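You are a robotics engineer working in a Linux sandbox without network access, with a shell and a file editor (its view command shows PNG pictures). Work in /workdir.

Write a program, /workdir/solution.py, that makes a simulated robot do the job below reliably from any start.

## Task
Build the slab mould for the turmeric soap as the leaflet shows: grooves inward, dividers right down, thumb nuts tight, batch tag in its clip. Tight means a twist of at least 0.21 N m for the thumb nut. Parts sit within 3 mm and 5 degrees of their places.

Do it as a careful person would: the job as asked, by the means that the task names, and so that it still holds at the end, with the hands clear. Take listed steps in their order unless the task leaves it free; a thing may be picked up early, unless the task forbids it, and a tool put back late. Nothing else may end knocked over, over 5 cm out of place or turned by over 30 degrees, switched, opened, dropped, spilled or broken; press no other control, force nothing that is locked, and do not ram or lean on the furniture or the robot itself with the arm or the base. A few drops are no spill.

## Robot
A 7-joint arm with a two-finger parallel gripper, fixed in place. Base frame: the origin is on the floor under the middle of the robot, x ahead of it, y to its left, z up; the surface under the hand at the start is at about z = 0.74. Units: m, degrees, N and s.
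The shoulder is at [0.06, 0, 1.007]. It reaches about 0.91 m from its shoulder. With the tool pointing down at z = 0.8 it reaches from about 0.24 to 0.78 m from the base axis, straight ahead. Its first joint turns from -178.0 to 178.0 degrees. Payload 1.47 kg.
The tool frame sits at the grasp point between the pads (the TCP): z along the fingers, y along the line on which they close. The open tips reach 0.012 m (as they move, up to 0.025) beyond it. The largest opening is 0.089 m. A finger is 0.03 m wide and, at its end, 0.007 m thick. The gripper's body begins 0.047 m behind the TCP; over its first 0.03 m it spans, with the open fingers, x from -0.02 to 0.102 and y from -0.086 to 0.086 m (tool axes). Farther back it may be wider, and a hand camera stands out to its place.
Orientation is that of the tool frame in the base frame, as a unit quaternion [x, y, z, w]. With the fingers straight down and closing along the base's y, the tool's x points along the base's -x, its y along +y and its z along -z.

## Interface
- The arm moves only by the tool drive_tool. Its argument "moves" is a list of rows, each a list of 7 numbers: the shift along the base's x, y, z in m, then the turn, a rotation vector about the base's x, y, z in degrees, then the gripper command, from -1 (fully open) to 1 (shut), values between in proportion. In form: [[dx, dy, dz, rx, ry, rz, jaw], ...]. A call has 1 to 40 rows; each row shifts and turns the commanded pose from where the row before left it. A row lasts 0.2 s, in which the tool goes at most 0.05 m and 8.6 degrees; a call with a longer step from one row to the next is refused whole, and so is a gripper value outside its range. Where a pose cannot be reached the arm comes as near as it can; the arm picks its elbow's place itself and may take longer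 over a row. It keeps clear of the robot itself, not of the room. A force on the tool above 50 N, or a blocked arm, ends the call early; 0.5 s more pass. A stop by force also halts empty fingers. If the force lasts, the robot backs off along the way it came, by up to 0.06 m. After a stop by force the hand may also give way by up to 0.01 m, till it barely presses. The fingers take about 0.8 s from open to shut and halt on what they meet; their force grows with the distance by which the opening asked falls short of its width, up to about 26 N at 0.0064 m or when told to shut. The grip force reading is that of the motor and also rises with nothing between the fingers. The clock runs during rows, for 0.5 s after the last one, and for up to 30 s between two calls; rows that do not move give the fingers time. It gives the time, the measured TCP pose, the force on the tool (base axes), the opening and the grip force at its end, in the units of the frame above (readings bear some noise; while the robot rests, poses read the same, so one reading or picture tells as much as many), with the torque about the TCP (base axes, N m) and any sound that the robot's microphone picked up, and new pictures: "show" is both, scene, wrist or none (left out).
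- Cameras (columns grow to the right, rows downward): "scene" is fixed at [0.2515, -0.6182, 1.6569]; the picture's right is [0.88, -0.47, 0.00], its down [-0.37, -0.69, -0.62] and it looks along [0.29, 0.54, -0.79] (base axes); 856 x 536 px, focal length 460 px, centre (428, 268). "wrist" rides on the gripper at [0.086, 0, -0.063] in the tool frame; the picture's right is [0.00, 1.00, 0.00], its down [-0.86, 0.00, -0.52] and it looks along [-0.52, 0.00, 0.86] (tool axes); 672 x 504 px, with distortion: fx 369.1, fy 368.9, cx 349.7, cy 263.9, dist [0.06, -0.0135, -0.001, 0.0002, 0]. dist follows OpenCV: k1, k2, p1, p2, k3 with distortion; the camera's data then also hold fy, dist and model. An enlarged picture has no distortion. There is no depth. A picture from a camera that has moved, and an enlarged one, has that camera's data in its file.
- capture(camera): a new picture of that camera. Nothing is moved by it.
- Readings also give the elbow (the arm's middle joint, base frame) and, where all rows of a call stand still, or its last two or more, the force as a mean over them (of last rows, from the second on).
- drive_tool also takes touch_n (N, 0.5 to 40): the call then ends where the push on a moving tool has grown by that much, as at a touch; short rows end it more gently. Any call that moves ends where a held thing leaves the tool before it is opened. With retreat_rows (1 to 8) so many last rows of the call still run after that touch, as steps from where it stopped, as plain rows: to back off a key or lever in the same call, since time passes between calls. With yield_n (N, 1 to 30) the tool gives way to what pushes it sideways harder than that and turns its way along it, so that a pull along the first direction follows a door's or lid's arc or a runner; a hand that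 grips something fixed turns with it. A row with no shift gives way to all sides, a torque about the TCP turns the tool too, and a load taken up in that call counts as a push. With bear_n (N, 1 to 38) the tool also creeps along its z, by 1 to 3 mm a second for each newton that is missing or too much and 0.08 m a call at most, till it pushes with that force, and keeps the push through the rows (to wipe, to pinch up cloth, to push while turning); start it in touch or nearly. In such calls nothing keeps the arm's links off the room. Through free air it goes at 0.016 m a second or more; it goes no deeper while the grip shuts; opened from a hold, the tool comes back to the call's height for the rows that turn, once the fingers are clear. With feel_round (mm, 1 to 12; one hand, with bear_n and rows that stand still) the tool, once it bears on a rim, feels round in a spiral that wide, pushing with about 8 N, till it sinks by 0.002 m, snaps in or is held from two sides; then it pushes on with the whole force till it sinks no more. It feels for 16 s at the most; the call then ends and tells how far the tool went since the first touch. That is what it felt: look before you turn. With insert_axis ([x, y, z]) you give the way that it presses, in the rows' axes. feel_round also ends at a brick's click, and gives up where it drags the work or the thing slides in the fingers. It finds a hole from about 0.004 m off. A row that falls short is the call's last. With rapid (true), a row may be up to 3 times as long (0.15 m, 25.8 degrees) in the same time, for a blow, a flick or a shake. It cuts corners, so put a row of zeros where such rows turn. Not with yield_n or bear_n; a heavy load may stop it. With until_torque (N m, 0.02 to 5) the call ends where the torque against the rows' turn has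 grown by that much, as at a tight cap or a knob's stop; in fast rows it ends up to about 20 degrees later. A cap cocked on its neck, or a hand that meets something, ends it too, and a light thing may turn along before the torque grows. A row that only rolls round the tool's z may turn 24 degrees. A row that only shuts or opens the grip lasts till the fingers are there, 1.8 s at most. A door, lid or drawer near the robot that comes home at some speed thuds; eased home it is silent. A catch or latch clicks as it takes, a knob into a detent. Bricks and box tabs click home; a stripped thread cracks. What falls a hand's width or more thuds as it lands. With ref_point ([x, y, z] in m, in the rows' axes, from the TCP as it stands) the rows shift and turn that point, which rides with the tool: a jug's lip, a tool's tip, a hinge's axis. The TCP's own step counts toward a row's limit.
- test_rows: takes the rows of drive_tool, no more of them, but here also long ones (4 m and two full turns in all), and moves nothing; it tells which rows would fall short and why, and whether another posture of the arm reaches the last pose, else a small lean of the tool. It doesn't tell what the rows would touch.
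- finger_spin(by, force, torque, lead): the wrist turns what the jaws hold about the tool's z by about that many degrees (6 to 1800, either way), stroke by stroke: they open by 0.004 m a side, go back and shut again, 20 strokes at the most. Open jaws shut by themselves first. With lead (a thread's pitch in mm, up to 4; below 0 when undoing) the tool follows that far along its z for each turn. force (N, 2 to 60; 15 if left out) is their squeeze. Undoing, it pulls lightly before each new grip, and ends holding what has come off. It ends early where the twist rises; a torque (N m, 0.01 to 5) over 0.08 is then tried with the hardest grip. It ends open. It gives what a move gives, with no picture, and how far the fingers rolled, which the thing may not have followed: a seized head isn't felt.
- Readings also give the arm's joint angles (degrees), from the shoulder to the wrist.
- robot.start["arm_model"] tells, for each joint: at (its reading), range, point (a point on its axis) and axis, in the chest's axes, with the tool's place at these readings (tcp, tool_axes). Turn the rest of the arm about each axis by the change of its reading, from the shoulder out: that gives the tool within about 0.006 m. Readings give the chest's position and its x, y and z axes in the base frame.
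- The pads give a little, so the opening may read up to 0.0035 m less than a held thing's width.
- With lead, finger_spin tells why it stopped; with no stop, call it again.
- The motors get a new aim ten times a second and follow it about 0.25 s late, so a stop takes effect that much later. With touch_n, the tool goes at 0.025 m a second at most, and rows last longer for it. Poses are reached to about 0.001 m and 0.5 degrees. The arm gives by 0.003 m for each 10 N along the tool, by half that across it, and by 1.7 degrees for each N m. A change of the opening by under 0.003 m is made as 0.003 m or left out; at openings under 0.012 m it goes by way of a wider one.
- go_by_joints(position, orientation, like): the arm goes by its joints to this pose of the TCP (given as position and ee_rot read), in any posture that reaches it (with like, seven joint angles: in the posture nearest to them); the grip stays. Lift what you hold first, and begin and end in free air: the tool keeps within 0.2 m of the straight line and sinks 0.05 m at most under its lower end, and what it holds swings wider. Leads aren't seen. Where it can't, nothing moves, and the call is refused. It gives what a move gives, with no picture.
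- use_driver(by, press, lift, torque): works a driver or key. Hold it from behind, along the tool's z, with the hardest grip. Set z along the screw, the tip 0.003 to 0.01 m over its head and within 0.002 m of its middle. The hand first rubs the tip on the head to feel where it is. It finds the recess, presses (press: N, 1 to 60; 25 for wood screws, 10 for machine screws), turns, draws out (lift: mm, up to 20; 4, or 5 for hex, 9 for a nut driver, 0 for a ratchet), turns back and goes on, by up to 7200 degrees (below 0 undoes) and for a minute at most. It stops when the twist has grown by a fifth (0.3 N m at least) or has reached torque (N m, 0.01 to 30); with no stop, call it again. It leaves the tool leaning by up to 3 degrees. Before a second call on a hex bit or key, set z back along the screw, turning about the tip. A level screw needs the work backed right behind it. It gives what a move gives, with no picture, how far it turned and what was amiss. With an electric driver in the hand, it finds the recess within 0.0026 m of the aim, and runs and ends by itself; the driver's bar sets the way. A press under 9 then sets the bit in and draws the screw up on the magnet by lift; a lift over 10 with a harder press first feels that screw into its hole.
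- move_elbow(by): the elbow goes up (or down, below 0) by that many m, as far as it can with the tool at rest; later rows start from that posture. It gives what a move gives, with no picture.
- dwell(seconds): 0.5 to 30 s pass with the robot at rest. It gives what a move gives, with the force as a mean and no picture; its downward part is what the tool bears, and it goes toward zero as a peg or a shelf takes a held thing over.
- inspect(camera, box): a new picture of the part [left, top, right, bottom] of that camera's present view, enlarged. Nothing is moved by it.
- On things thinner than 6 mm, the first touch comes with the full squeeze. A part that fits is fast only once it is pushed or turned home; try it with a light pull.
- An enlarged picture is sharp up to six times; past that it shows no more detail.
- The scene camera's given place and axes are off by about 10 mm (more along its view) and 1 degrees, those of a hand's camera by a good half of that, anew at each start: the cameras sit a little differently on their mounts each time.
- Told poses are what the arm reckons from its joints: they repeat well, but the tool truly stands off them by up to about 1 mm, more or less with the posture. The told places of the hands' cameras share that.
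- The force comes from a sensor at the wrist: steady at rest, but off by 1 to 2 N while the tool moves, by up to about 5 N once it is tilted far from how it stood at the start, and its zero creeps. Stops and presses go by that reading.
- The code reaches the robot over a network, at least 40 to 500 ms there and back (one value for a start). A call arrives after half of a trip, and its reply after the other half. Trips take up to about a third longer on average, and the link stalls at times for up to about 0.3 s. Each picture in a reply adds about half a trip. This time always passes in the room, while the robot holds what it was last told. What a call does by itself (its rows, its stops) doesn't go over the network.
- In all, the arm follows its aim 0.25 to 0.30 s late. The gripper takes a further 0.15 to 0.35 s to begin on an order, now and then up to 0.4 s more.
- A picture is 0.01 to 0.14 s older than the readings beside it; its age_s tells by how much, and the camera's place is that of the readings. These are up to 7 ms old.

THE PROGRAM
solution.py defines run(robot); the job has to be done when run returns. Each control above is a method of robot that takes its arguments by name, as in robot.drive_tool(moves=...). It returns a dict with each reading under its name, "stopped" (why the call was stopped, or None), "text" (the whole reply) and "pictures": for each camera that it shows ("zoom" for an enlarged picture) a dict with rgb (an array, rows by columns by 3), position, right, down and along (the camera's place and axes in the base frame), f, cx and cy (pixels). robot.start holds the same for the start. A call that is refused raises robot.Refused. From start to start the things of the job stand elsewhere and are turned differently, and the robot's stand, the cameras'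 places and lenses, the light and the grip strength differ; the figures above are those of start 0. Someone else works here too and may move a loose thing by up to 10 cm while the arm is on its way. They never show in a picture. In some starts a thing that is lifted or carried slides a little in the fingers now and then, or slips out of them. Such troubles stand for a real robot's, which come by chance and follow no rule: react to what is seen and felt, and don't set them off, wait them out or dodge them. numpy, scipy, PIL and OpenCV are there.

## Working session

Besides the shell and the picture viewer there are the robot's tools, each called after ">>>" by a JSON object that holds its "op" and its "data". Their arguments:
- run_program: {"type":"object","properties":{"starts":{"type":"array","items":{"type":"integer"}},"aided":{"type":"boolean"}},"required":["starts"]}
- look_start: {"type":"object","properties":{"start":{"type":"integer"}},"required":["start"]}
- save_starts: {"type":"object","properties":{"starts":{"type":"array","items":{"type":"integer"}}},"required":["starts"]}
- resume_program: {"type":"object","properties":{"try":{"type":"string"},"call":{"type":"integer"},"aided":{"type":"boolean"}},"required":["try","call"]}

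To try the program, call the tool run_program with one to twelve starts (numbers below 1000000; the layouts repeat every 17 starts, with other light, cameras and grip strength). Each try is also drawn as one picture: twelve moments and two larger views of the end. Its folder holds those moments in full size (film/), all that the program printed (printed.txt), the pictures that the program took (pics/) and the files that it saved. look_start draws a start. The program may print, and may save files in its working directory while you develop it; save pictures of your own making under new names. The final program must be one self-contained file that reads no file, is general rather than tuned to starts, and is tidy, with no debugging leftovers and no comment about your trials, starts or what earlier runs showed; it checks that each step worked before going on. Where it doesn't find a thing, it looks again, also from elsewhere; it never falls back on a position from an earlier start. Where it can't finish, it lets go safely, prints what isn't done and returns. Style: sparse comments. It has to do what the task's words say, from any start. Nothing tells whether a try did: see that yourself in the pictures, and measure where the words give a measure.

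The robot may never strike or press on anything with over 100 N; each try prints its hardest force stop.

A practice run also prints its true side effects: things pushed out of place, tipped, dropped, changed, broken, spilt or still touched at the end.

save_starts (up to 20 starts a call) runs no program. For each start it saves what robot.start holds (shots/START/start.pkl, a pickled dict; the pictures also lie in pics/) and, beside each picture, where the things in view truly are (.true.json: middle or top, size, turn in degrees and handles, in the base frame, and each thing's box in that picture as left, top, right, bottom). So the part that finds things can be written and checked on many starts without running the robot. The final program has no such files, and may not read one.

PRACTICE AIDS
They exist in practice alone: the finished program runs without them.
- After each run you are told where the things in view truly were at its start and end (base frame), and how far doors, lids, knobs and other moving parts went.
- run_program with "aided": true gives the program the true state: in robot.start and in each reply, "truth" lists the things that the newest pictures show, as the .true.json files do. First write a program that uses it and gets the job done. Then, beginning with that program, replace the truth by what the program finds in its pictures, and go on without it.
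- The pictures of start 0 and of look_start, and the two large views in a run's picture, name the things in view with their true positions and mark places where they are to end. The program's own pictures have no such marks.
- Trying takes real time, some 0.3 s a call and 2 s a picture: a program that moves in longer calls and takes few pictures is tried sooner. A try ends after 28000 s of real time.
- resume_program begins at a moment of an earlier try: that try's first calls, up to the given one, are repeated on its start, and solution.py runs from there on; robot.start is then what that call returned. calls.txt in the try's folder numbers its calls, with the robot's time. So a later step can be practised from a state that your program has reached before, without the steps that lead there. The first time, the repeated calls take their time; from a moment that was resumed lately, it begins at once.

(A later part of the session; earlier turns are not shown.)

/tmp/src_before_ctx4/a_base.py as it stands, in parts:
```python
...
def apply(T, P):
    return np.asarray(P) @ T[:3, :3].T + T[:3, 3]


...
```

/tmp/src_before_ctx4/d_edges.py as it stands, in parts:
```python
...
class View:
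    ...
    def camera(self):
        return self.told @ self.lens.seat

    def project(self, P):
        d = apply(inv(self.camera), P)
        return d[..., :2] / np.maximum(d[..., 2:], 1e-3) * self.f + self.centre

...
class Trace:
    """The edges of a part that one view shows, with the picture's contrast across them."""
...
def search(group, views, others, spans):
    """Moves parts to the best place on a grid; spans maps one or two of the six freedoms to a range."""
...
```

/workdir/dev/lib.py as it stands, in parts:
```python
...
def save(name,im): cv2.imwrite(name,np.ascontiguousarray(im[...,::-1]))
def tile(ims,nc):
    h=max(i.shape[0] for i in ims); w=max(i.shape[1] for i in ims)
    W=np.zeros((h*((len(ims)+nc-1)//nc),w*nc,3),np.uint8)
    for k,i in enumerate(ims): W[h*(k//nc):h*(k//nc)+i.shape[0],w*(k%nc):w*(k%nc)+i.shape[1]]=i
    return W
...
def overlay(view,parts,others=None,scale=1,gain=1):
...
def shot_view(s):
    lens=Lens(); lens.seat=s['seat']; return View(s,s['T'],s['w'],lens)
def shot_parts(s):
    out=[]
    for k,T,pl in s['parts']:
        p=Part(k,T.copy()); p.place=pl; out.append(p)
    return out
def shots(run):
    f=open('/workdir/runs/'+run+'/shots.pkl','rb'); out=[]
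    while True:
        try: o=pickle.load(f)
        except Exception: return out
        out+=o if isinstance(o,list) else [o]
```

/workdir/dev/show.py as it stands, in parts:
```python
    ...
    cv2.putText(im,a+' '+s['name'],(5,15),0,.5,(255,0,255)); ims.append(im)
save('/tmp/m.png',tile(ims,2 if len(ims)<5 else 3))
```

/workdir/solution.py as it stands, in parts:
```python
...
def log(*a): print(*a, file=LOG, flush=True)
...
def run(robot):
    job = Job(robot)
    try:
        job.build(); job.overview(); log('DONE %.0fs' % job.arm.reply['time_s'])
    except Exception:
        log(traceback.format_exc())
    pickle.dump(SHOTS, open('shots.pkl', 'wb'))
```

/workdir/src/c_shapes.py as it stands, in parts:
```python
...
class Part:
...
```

```bash
cd /workdir && cat > /tmp/a.py <<'EOF'
import sys; sys.path.insert(0,'/workdir/dev')
from lib import *
ims=[]
def crops(run,idx,pts):
    S=shots(run)
    for i,p in zip(idx,pts):
        s=S[i]; v=shot_view(s); ps=shot_parts(s)
        if s['held']: ps.append(Part(s['held'][0],s['T']@inv(s['held'][1]))); P=ps[-1].p
        else: P=apply(ps[0].T,np.array(p)*1e-3)
        h=int(v.f*0.035/norm(P-v.camera[:3,3])); im=overlay(v,[q for q in ps if 'nut' in q.kind],scale=3); u=(np.clip(v.project(P),h,v.size-h)*3).astype(int)
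        im=cv2.resize(im[u[1]-3*h:u[1]+3*h,u[0]-3*h:u[0]+3*h],(300,300)); cv2.putText(im,'%s %d'%(run[9:],i),(5,15),0,.5,(255,0,255)); ims.append(im)
        print(run,i,[(t['centre'],t.get('tilt')) for t in s['truth'] if 'nut' in t['name']])
crops('018_start104',(100,111,112,125,126),[(414,-194,-13),(407,-196,-5),0,(252,-196,-10),0])
S=shots('018_start111'); i=[k for k,s in enumerate(S) if s['name']=='locate']; print(i)
crops('018_start111',(i[10],i[11],i[-3],i[-3]+4,i[-2]),[(-259,-40,0)]*2+[(354,-156,-12)]*3)
save('/tmp/m.png',tile(ims,5))
EOF
python /tmp/a.py
```

```text
018_start104 100 [([0.636, 0.136, 0.83], 0), ([0.371, -0.262, 0.751], 47)]
018_start104 111 [([0.636, 0.136, 0.83], 0), ([0.371, -0.262, 0.751], 47)]
018_start104 112 [([0.636, 0.136, 0.83], 0), ([0.371, -0.262, 0.751], 47)]
018_start104 125 [([0.636, 0.136, 0.83], 0), ([0.371, -0.262, 0.751], 47)]
018_start104 126 [([0.636, 0.136, 0.83], 0), ([0.372, -0.261, 0.751], 45)]
[18, 24, 30, 36, 42, 48, 54, 60, 66, 72, 78, 84, 95, 101, 106, 111, 117, 131, 136, 143]
018_start111 78 [([0.518, -0.281, 0.756], 0), ([0.398, -0.292, 0.748], 0)]
018_start111 84 [([0.518, -0.281, 0.756], 0), ([0.398, -0.292, 0.748], 0)]
018_start111 131 [([0.48, 0.081, 0.83], 0), ([0.656, 0.086, 0.83], 0)]
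018_start111 135 [([0.48, 0.081, 0.83], 0), ([0.656, 0.086, 0.83], 0)]
018_start111 136 [([0.48, 0.081, 0.83], 0), ([0.656, 0.086, 0.83], 0)]
```

View /tmp/m.png

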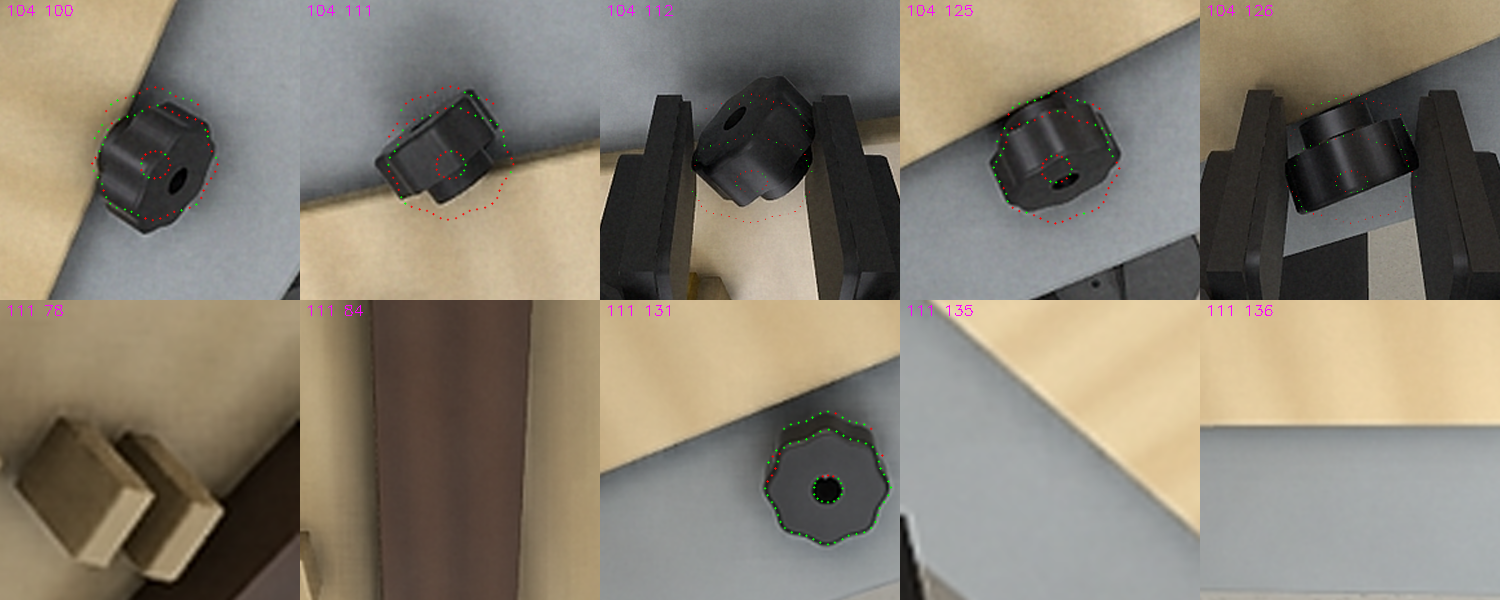

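```bash
cd /workdir && cat > dev/t16.py <<'EOF'
from lib import *
import os,re
from scipy.special import erfinv
for d in sorted(glob.glob('runs/01[5-8]*')):
    if not os.path.exists(d+'/shots.pkl'): continue
    S=shots(d[5:]); i=[k for k,s in enumerate(S) if s['name']=='overview'][0]
    s=S[i]; v=shot_view(s); base=shot_parts(s)[0]
    t=Trace(base,v,[],6); g=t.colours.mean(2); k=t.contrast.argmax(1); r=np.arange(t.n); k=np.clip(k,8,len(t.steps)-9)
    wide=norm(t.colours[r,k+10]-t.colours[r,k-7],axis=1); ratio=np.median(t.contrast[r,k]/wide)
    grey=v.rgb.mean(2); res=np.abs(v.rgb-cv2.GaussianBlur(v.rgb,(0,0),1.0)).mean(2); sm=cv2.GaussianBlur(grey,(0,0),2); flat=np.hypot(*np.gradient(sm))<0.6
    ns=[np.mean(res[flat&(sm>a)&(sm<b)]) for a,b in ((0,70),(70,140),(140,230))]
    L=open(d+'/log.txt').read()
    print(d[5:],'sharp %.2f sigma %.2f'%(ratio,0.75/(np.sqrt(2)*erfinv(min(ratio,.99)))),'noise',np.round(ns,1),'mean %.0f'%grey.mean(),re.search(r'cal \S+',L).group(0),re.search(r'^survey (.*)',L,re.M).group(1))
EOF
python dev/t16.py
```

```text
015_start1 sharp 0.80 sigma 0.59 noise [0.6 0.7 0.6] mean 144 cal 0.95 cb85 cb82 cd90 cd84 cd83 cd83 ld87 ld82 lw90 lw86 sw92 sw88 bt92 tn90 tn84 tn84 tn82 9
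015_start8 sharp 0.91 sigma 0.44 noise [1.1 1.2 1.1] mean 156 cal 0.89 cb81 cb80 cd88 cd86 cd82 cd81 ld82 ld77 lw86 lw86 sw85 sw83 bt78 tn91 tn89 tn82 tn82 9
017_start1 sharp 0.80 sigma 0.59 noise [0.6 0.7 0.6] mean 147 cal 0.94 cb89 cb87 cd91 cd91 cd90 cd90 ld88 ld86 lw91 lw86 sw93 sw89 bt91 tn92 tn89 tn89 tn87 9
017_start13 sharp 0.95 sigma 0.39 noise [1.2 1.2 1.1] mean 101 cal 0.95 cb87 cb84 cd92 cd89 cd87 cd85 ld87 ld85 lw90 lw87 sw92 sw92 bt86 tn90 tn87 tn83 tn82 9
017_start4 sharp 0.89 sigma 0.46 noise [0.6 0.7 0.7] mean 120 cal 0.93 cb85 cb84 cd88 cd85 cd84 cd83 ld86 ld86 lw85 sw91 sw87 bt84 tn90 tn89 tn82 tn81 lw88 9
017_start8 sharp 0.90 sigma 0.46 noise [1.1 1.2 1.1] mean 157 cal 0.86 cb91 cb87 cd93 cd93 cd92 cd90 ld90 ld89 lw94 lw92 sw91 bt82 tn93 tn92 tn92 tn89 sw91 9
018_start102 sharp 1.04 sigma 0.29 noise [0.9 0.9 0.9] mean 135 cal 0.95 cb94 cb90 cd93 cd92 cd91 cd90 ld91 ld90 lw95 lw94 sw94 sw94 bt93 tn93 tn92 tn92 tn91 9
018_start104 sharp 1.03 sigma 0.29 noise [1.3 1.3 1.2] mean 131 cal 0.94 cb93 cb92 cd95 cd94 cd94 cd93 ld92 ld91 lw95 lw93 sw95 sw93 bt92 tn94 tn92 tn70 tn70 9
018_start107 sharp 0.65 sigma 0.80 noise [0.8 0.8 0.8] mean 122 cal 0.93 cb85 cb74 cd87 cd87 cd87 cd87 ld84 ld81 lw90 sw92 sw92 bt84 tn86 tn85 tn84 tn83 lw90 9
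018_start109 sharp 0.78 sigma 0.61 noise [0.5 0.5 0.5] mean 120 cal 0.92 cb90 cb83 cd90 cd90 cd89 cd88 ld89 ld88 lw93 lw93 sw91 sw90 bt87 tn88 tn88 tn87 tn87 9
018_start111 sharp 1.00 sigma 0.29 noise [0.5 0.6 0.5] mean 122 cal 0.95 cb88 cb82 cd90 cd86 cd85 cd83 ld88 ld81 lw89 lw86 sw91 sw89 bt89 tn91 tn84 tn84 tn67 9
018_start113 sharp 0.55 sigma 0.99 noise [0.4 0.5 0.4] mean 139 cal 0.96 cb69 cd76 cd72 cd70 cd67 ld77 lw78 sw75 sw70 bt71 tn73 tn68 lw78 tn64 9
018_start114 sharp 0.97 sigma 0.35 noise [0.7 0.6 0.6] mean 118 cal 0.93 cb91 cb87 cd92 cd90 cd88 cd86 ld90 ld85 lw93 lw92 sw92 sw91 bt93 tn92 tn90 tn89 tn87 9
018_start116 sharp 0.75 sigma 0.65 noise [1.4 1.4 1.4] mean 150 cal 0.93 cb84 cb82 cd89 cd89 cd88 cd86 ld83 ld83 lw90 lw89 sw93 sw86 bt88 tn90 tn87 tn85 tn82 9
```

```bash
cd /workdir && ls && wc -l src/*.py dev/*.py
```

```text
__pycache__
all.txt
dev
pics
runs
shots
solution.py
src
start0
    85 src/a_base.py
   157 src/b_arm.py
   183 src/c_shapes.py
   189 src/d_edges.py
   274 src/e_find.py
   156 src/f_plan.py
   194 src/g_job.py
   516 src/h_build.py
    52 dev/cal0.py
    11 dev/crop.py
    33 dev/e2.py
    34 dev/e3.py
    36 dev/e4.py
     6 dev/ed.py
   168 dev/job0.py
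   259 dev/job1.py
   281 dev/job2.py
    18 dev/kin.py
    12 dev/lay.py
    60 dev/lib.py
    53 dev/meas.py
    25 dev/meas2.py
    49 dev/mini.py
    11 dev/mont.py
    31 dev/prelude.py
     6 dev/run_all.py
    20 dev/run_elbow.py
     8 dev/run_survey.py
     9 dev/show.py
    39 dev/sum.py
    18 dev/t1.py
    33 dev/t10.py
    17 dev/t11.py
    14 dev/t12.py
     7 dev/t13.py
    15 dev/t14.py
    24 dev/t15.py
    13 dev/t16.py
    12 dev/t2.py
    15 dev/t3.py
    32 dev/t4.py
    18 dev/t5.py
    25 dev/t6.py
    36 dev/t7.py
    19 dev/t8.py
    24 dev/t9.py
  3297 total
```

```bash
cd /workdir && cat src/a_base.py src/b_arm.py src/c_shapes.py
```

```text
"""Builds the slab mould: finds every part with the hand camera, fits it to its place and checks it."""
from itertools import product

import cv2
import numpy as np
from numpy.linalg import inv, norm
from scipy.spatial.transform import Rotation

MM = 1e-3
DEG = np.pi / 180
EX, EY, EZ = np.eye(3)


class Trouble(Exception):
    """A step that cannot be finished."""


class Surprise(Exception):
    """Things are not where they were thought to be: look again."""


# ---------------------------------------------------------------- poses

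def rot(axis, angle):
    return Rotation.from_rotvec(np.asarray(axis, float) * angle).as_matrix()


def pose(p=(0, 0, 0), R=None):
    T = np.eye(4)
    T[:3, 3] = p
    if R is not None:
        T[:3, :3] = R
    return T


def apply(T, P):
    return np.asarray(P) @ T[:3, :3].T + T[:3, 3]


def shifted(T, d):
    return pose(T[:3, 3] + d, T[:3, :3])


def twist(d):
    return pose(d[:3], Rotation.from_rotvec(d[3:]).as_matrix())


def rotvec(R):
    return Rotation.from_matrix(R).as_rotvec()


def untwist(T):
    return np.r_[T[:3, 3], rotvec(T[:3, :3])]


def apart(a, b):
    """A distance between two poses, in which a radian counts for 0.1 m."""
    return norm(untwist(inv(a) @ b) * [1, 1, 1, 0.1, 0.1, 0.1])


def unit(v):
    return v / np.maximum(norm(v, axis=-1, keepdims=True), 1e-12)


def heading(v):
    return np.arctan2(v[1], v[0])


def wrap(a):
    return (a + np.pi) % (2 * np.pi) - np.pi


def hand(yaw, pitch=0.0):
    """Fingers down, the camera's side toward yaw, and the fingers swung toward that side by pitch."""
    return rot(EZ, yaw) @ rot(EX, np.pi) @ rot(EY, pitch)


def jaw_for(opening):
    return float(np.clip(0.978 - opening / 0.0452, -1, 1))


def tip_reach(opening):
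    """How far the fingertips stand beyond the TCP."""
    return np.interp(opening, [0, 0.02, 0.035, 0.05, 0.065, 0.089], [0.0248, 0.0248, 0.024, 0.0224, 0.0196, 0.012])


# ---------------------------------------------------------------- arm

class Arm:
    FOLD, STRETCH = 0.2, 0.632

    def __init__(self, robot):
        self.robot = robot
        self.reply = robot.start
        self.jaw = -1.0
        self.aim = self.T
        model = robot.start["arm_model"]
        chest = pose(robot.start["chest position"], np.array(robot.start["chest axes"]).T)
        self.at = np.radians(model["at"])
        self.limits = np.radians(model["range"])
        self.points = apply(chest, model["point"])
        self.axes = unit(np.array(model["axis"]) @ chest[:3, :3].T)
        self.home = chest @ pose(model["tcp"], np.array(model["tool_axes"]).T)
        self.shoulder = self.points[1]

    @property
    def T(self):
        return pose(self.reply["position"], Rotation.from_quat(self.reply["ee_rot"]).as_matrix())

    @property
    def load(self):
        """The upward force on the tool, and the torque about the line on which the fingers close."""
        force = self.reply.get("mean force", self.reply["wrist_force"])
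        return np.array([force[2], self.reply["ft_torque"] @ self.T[:3, 1]])

    @property
    def opening(self):
        return self.reply["gripper_width"]

    def forward(self, q):
        T, J = np.eye(4), np.zeros((6, 7))
        for i in range(7):
            axis, point = T[:3, :3] @ self.axes[i], apply(T, self.points[i])
            J[:3, i], J[3:, i] = np.cross(point, axis), axis
            R = rot(self.axes[i], q[i] - self.at[i])
            T = T @ pose(self.points[i] - R @ self.points[i], R)
        T = T @ self.home
        J[:3] += np.cross(J[3:].T, T[:3, 3]).T
        return T, J

    def posture(self, T):
        """Joint angles for T with the elbow up, and how far they leave the tool from it."""
        q = np.array([self.bearing(T), 0.3, 0, 1.7, 0, 1.2, -self.swivel(T)])
        free = [0, 1, 3, 4, 5, 6]
        for _ in range(60):
            now, J = self.forward(q)
            e = np.r_[T[:3, 3] - now[:3, 3], rotvec(T[:3, :3] @ now[:3, :3].T)]
            if norm(e) < 1e-4:
                break
            J = J[:, free]
            q[free] += np.clip(J.T @ np.linalg.solve(J @ J.T + 1e-4 * np.eye(6), e), -0.25, 0.25)
            q = np.clip(q, self.limits[:, 0] + 0.08, self.limits[:, 1] - 0.08)
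        return q, norm(e)

    def bearing(self, T):
        return heading(T[:3, 3] - self.shoulder)

    def swivel(self, T):
        """Turn of the hand from the middle of the wrist's range."""
        return wrap(heading(T[:3, 1]) + np.pi / 2 - self.bearing(T))

    def stretch(self, T):
        """Distance from shoulder to wrist that T needs."""
        d = T[:3, 3] - 0.247 * T[:3, 2] - self.shoulder
        along = d @ T[:3, 2]
        return np.hypot(norm(d - along * T[:3, 2]) - 0.076, along)

    def reaches(self, T):
        return self.FOLD < self.stretch(T) < self.STRETCH and abs(self.swivel(T)) < 160 * DEG

    def within_reach(self, T):
        """T, moved toward or away from the shoulder as far as the arm needs."""
        for _ in range(100):
            if self.FOLD < self.stretch(T) < self.STRETCH:
                break
            outward = unit((T[:3, 3] - 0.247 * T[:3, 2] - self.shoulder) * [1, 1, 0])
            T = shifted(T, outward * 0.003 * np.sign(0.4 - self.stretch(T)))
        return T

    def drive(self, poses, **options):
        """One row for each pose. Returns why it stopped, or None."""
        for first in range(0, len(poses), 40):
            path = [self.aim] + list(poses[first:first + 40])
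            rows = [[*(b[:3, 3] - a[:3, 3]), *np.degrees(rotvec(b[:3, :3] @ a[:3, :3].T)), self.jaw]
                    for a, b in zip(path, path[1:])]
            self.reply = self.robot.drive_tool(moves=np.round(rows, 6).tolist(), **options)
            self.aim = path[-1]
            if self.reply["stopped"]:
                here = self.T
                near = [self.between(a, b, s) for a, b in zip(path, path[1:]) for s in np.linspace(0, 1, 11)]
                self.aim = min(near, key=lambda T: apart(T, here))
                if apart(self.aim, here) > 0.003:
                    self.aim = here
                log('      stop:', self.reply["stopped"][:90])  # dev
                return self.reply["stopped"]
        return None

    @staticmethod
    def between(a, b, s):
        R = Rotation.from_rotvec(s * rotvec(b[:3, :3] @ a[:3, :3].T)).as_matrix() @ a[:3, :3]
        return pose(a[:3, 3] + s * (b[:3, 3] - a[:3, 3]), R)

    def line(self, a, b, step=0.04, turn=8 * DEG):
        """Poses from a to b, turning the way that keeps the wrist in its range."""
        yaw = self.swivel(b) - self.swivel(a) + wrap(self.bearing(b) - self.bearing(a))
        back = pose(b[:3, 3], rot(EZ, -yaw) @ b[:3, :3])
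        angle = np.hypot(yaw, norm(rotvec(back[:3, :3] @ a[:3, :3].T)))
        n = int(max(1, np.ceil(norm(b[:3, 3] - a[:3, 3]) / step), np.ceil(angle / turn)))
        poses = []
        for s in np.arange(1, n + 1) / n:
            T = self.between(a, back, s)
            poses.append(pose(T[:3, 3], rot(EZ, s * yaw) @ T[:3, :3]))
        return poses

    def move(self, *goals, step=0.04, turn=8 * DEG, rest=0, **options):
        poses = [self.aim]
        for goal in goals:
            poses += self.line(poses[-1], goal, step, turn)
        return self.drive(poses[1:] + [poses[-1]] * rest, **options)

    def shift(self, d, **options):
        return self.move(shifted(self.aim, d), **options)

    def unwind(self):
        """Turns the wrist to the middle of its range."""
        turn = np.radians(self.reply["joint angles"][6])
        n = int(abs(turn) / (8 * DEG)) + 1
        self.drive([self.aim @ pose(R=rot(EZ, -turn * k / n)) for k in range(1, n + 1)])

    def elbow_up(self):
        """Brings the arm back to its upright posture where it has drifted from it."""
        drift = abs(self.reply["joint angles"][2])
        if drift < 18:
            return
        q, miss = self.posture(self.aim)
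        try:
            if drift > 33:
                self.reply = self.robot.move_elbow(by=0.3)
            if miss < 0.002:
                self.reply = self.robot.go_by_joints(position=self.aim[:3, 3].tolist(), like=np.degrees(q).tolist(),
                                                     orientation=Rotation.from_matrix(self.aim[:3, :3]).as_quat().tolist())
        except self.robot.Refused as refusal:
            log('   refused', refusal)  # dev
            self.aim = self.T

    def grip(self, opening):
        self.jaw = 1.0 if opening <= 0 else jaw_for(opening)
        return self.drive([self.aim] * 3)

    def rest(self, rows=4):
        return self.drive([self.aim] * rows)



# ---------------------------------------------------------------- shapes

class Shape:
    """A block with notches and upright holes, in mm: kept as boxes and as points along its edges."""

    def __init__(self, size, cuts=(), holes=(), rounding=0.6, centre=(0, 0, 0)):
        self.half = np.array(size) / 2 * MM
        self.rounding = rounding * MM
        self.edges = np.zeros((0, 4, 3))
        cuts = np.array(cuts, float).reshape(-1, 2, 3) * MM
        grid = [np.unique(np.clip(np.r_[-h, h, cuts[:, :, a].ravel()], -h, h)) for a, h in enumerate(self.half)]
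        middles = np.stack(np.meshgrid(*[(g[1:] + g[:-1]) / 2 for g in grid], indexing="ij"), -1)
        full = np.ones(middles.shape[:3], bool)
        for lo, hi in cuts:
            full &= ~((middles > lo) & (middles < hi)).all(-1)
        self.boxes = np.array([[[g[i + k] for g, i in zip(grid, cell)] for k in (0, 1)] for cell in np.argwhere(full)])
        full = np.pad(full, 1)
        for a, b, c in ((0, 1, 2), (1, 2, 0), (2, 0, 1)):
            cells, axes = full.transpose(a, b, c), np.eye(3)[[a, b, c]]
            for i, j, k in np.ndindex(len(grid[a]) - 1, len(grid[b]), len(grid[c])):
                around = cells[i + 1, j:j + 2, k:k + 2]
                if around.sum() == 1 and grid[a][i + 1] - grid[a][i] > 2.5 * MM:
                    u, v = 1 - 2 * np.argwhere(around)[0]
                    ends = [[s, grid[b][j], grid[c][k]] @ axes for s in grid[a][i:i + 2]]
                    self.add_line(*ends, u * axes[1], v * axes[2])
        for x in holes:
            for side in (-1, 1):
                self.add_ring(np.array([x * MM, 0, side * self.half[2]]), -4 * MM, side * EZ)
        self.edges[:, 0] += np.array(centre) * MM
        self.boxes += np.array(centre) * MM
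        self.hull = np.array([[self.boxes[:, 0].min(0), self.boxes[:, 1].max(0)]])

    def add_line(self, a, b, face, other):
        length = norm(b - a)
        n = int(np.clip(np.sqrt(length / MM) * 1.5, 4, 30))
        rows = [[a + s * (b - a), (b - a) / length, face, other] for s in (np.arange(n) + 0.75) / (n + 0.5)]
        self.edges = np.concatenate([self.edges, rows])

    def add_ring(self, centre, radius, face, n=16, lobes=0.0):
        """A rim round an upright axis; a radius below zero is a hole's."""
        rows = []
        for angle in 2 * np.pi * np.arange(n) / n:
            ray, r = rot(EZ, angle) @ EX, abs(radius) + lobes * np.cos(8 * angle)
            along = unit(r * np.cross(EZ, ray) - 8 * lobes * np.sin(8 * angle) * ray)
            rows.append([centre + r * ray, along, face, np.sign(radius) * np.cross(along, EZ)])
        self.edges = np.concatenate([self.edges, rows])


def grooves(places, width, face):
    return [[(x - width / 2, face - 4, -99), (x + width / 2, 99, 99)] for x in places]


def slots(places, side):
    """Slots to the middle from the top (side 1) or the bottom (side -1), with wider mouths."""
    return [np.sort([(x - half, -99, side * z), (x + half, 99, side * 99)], axis=0)
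            for x in places for half, z in ((2.7, -0.5), (3.7, 22.6))]


STUDS = np.array([(-134, -88, 0), (-134, 88, 0), (134, 88, 0), (134, -88, 0)]) * MM
STUD_HEIGHT = 0.073
SHEET = np.array([(-108, -79, 0), (108, -79, 0), (108, 79, 0), (-108, 79, 0)]) * MM
CROSSINGS = (-66, -22, 22, 66)


def base_shape():
    shape = Shape((320, 240, 20), rounding=0, centre=(0, 0, -10))
    shape.edges = shape.edges[:0]
    for a, b in zip(SHEET, np.roll(SHEET, 1, 0)):
        shape.add_line(a, (a + b) / 2, EZ, EZ)
        shape.add_line((a + b) / 2, b, EZ, EZ)
    studs = [[p - [0.003, 0.003, 0], p + [0.003, 0.003, STUD_HEIGHT]] for p in STUDS]
    shape.boxes = shape.hull = np.concatenate([shape.boxes, studs])
    return shape


def nut_shape():
    shape = Shape((28, 28, 17), rounding=0.8)
    shape.edges = shape.edges[:0]
    for z, side in ((0.0085, 1), (-0.0035, -1)):
        shape.add_ring(z * EZ, 0.01335, side * EZ, 48, lobes=0.0006)
        shape.add_ring(side * 0.0085 * EZ, -0.0031, side * EZ)
    shape.add_ring(-0.0085 * EZ, 0.007, -EZ)
    shape.boxes = np.array([[(-x, -y, z), (x, y, 8.5)] for x, y, z in
                            ((11, 4.5, -3), (4.5, 11, -3), (8.5, 8.5, -3), (4.5, 4.5, -8.5))]) * MM
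    return shape


def tag_shape():
    shape = Shape((50, 3, 82), rounding=0.3)
    shape.edges = shape.edges[:0]
    half = np.array([(12, 0, -41), (12, 0, 3), (25, 0, 9), (25, 0, 41)]) * MM
    outline, y = np.vstack([half, half[::-1] * [-1, 1, 1]]), 0.0015 * EY
    for before, a, b in zip(np.roll(outline, 1, 0), outline, np.roll(outline, -1, 0)):
        rim = np.cross(EY, unit(b - a))
        shape.add_line(a + y, b + y, EY, rim)
        shape.add_line(a - y, b - y, -EY, rim)
        if rim @ (before - a) < 0:
            shape.add_line(a - y, a + y, np.cross(EY, unit(a - before)), rim)
    shape.boxes = shape.hull = np.array([[(-25, -1.5, 9), (25, 1.5, 41)], [(-12, -1.5, -41), (12, 1.5, 9)]]) * MM
    return shape


def blocks(boxes):
    """A shape that only takes up room; boxes are pairs of corners in m."""
    shape = Shape((1, 1, 1))
    shape.edges, shape.boxes = shape.edges[:0], np.array(boxes, float)
    shape.hull = shape.boxes
    return shape


SHAPES = {
    "frame": blocks([[(0, 0, 0), (0, 0, 0)]]),
    "base": base_shape(),
    "clip": Shape((35, 13.4, 13.6), [[(-12.5, -2, -99), (12.5, 2, 99)]], centre=(0, -110, 6.8)),
    "long wall": Shape((292, 18, 50), grooves((-114, 114), 13.4, 9) + grooves(CROSSINGS, 5.4, 9), holes=(-134, 134)),
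    "short wall": Shape((164.6, 12, 50), grooves((-27, 27), 5.4, 6)),
    "long divider": Shape((222.6, 4, 50), slots(CROSSINGS, 1), rounding=0.3),
    "cross divider": Shape((164.6, 4, 50), slots((-27, 27), -1), rounding=0.3),
    "clamp bar": Shape((208, 34, 12), holes=(-88, 88)),
    "thumb nut": nut_shape(),
    "batch tag": tag_shape(),
}


class Part:
    def __init__(self, kind, T, shape=None):
        self.kind = kind
        self.shape = shape or SHAPES[kind]
        self.T = T
        self.place = None
        self.support = 1.0

    @property
    def p(self):
        return self.T[:3, 3]


def gripper_boxes(opening):
    """The fingers, their links and the body, in the tool frame."""
    y, tip = opening / 2, tip_reach(opening)
    half = np.array([[(-0.015, y, tip - 0.034), (0.015, y + 0.010, tip)],
                     [(-0.016, y, tip - 0.052), (0.016, y + 0.016, tip - 0.034)],
                     [(-0.019, y, tip - 0.075), (0.019, y + 0.030, tip - 0.052)],
                     [(-0.020, 0.0, -0.12), (0.020, y / 2 + 0.052, tip - 0.070)]])
    return np.concatenate([half, np.sort(half * [1, -1, 1], axis=1)])


def fingertips(opening):
    """The outline of the nearly shut fingers, a known target in the tool frame."""
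    shape = Shape((1, 1, 1), rounding=0, centre=(0, 0, -200))
    shape.edges = shape.edges[:0]
    for side in (-1, 1):
        for x, inner, outer, top in ((15, 2, 7, 23.4), (10, 8, 13.5, 11.3)):
            corners = [(x, inner, top), (x, outer, top), (x, outer, top - 16)]
            a, b, c = (np.array(corners) * MM + opening / 2 * EY) * [1, side, 1]
            shape.add_line(a, b, EX, EZ)
            shape.add_line(b, c, EX, side * EY)
    return shape


def gap(Ta, a, Tb, b):
    """The least clearance between boxes a at Ta and boxes b at Tb; below zero where they overlap."""
    T = inv(Ta) @ Tb
    R = T[:3, :3]
    apart = apply(T, b.mean(1))[None] - a.mean(1)[:, None]
    half_a, half_b = (a[:, 1] - a[:, 0])[:, None] / 2, (b[:, 1] - b[:, 0])[None] / 2
    along_a = np.abs(apart) - half_a - half_b @ np.abs(R).T
    along_b = np.abs(apart @ R) - half_b - half_a @ np.abs(R)
    return np.maximum(along_a.max(2), along_b.max(2)).min()


def hand_boxes(opening):
    """All of the hand that may strike something, in the tool frame."""
    y, tip = opening / 2, tip_reach(opening)
    half = np.array([[(-0.015, y, tip - 0.013), (0.015, y + 0.007, tip)],
                     [(-0.015, y, tip - 0.045), (0.015, y + 0.0135, tip - 0.013)],
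                     [(-0.018, y, tip - 0.062), (0.018, y + 0.026, tip - 0.045)],
                     [(-0.020, 0.0, -0.090), (0.020, y / 2 + 0.062, -0.040)],
                     [(0.0, 0.0, -0.120), (0.115, 0.030, -0.047)],
                     [(-0.045, 0.0, -0.250), (0.045, 0.050, -0.080)]])
    return np.concatenate([half, np.sort(half * [1, -1, 1], axis=1)])
```

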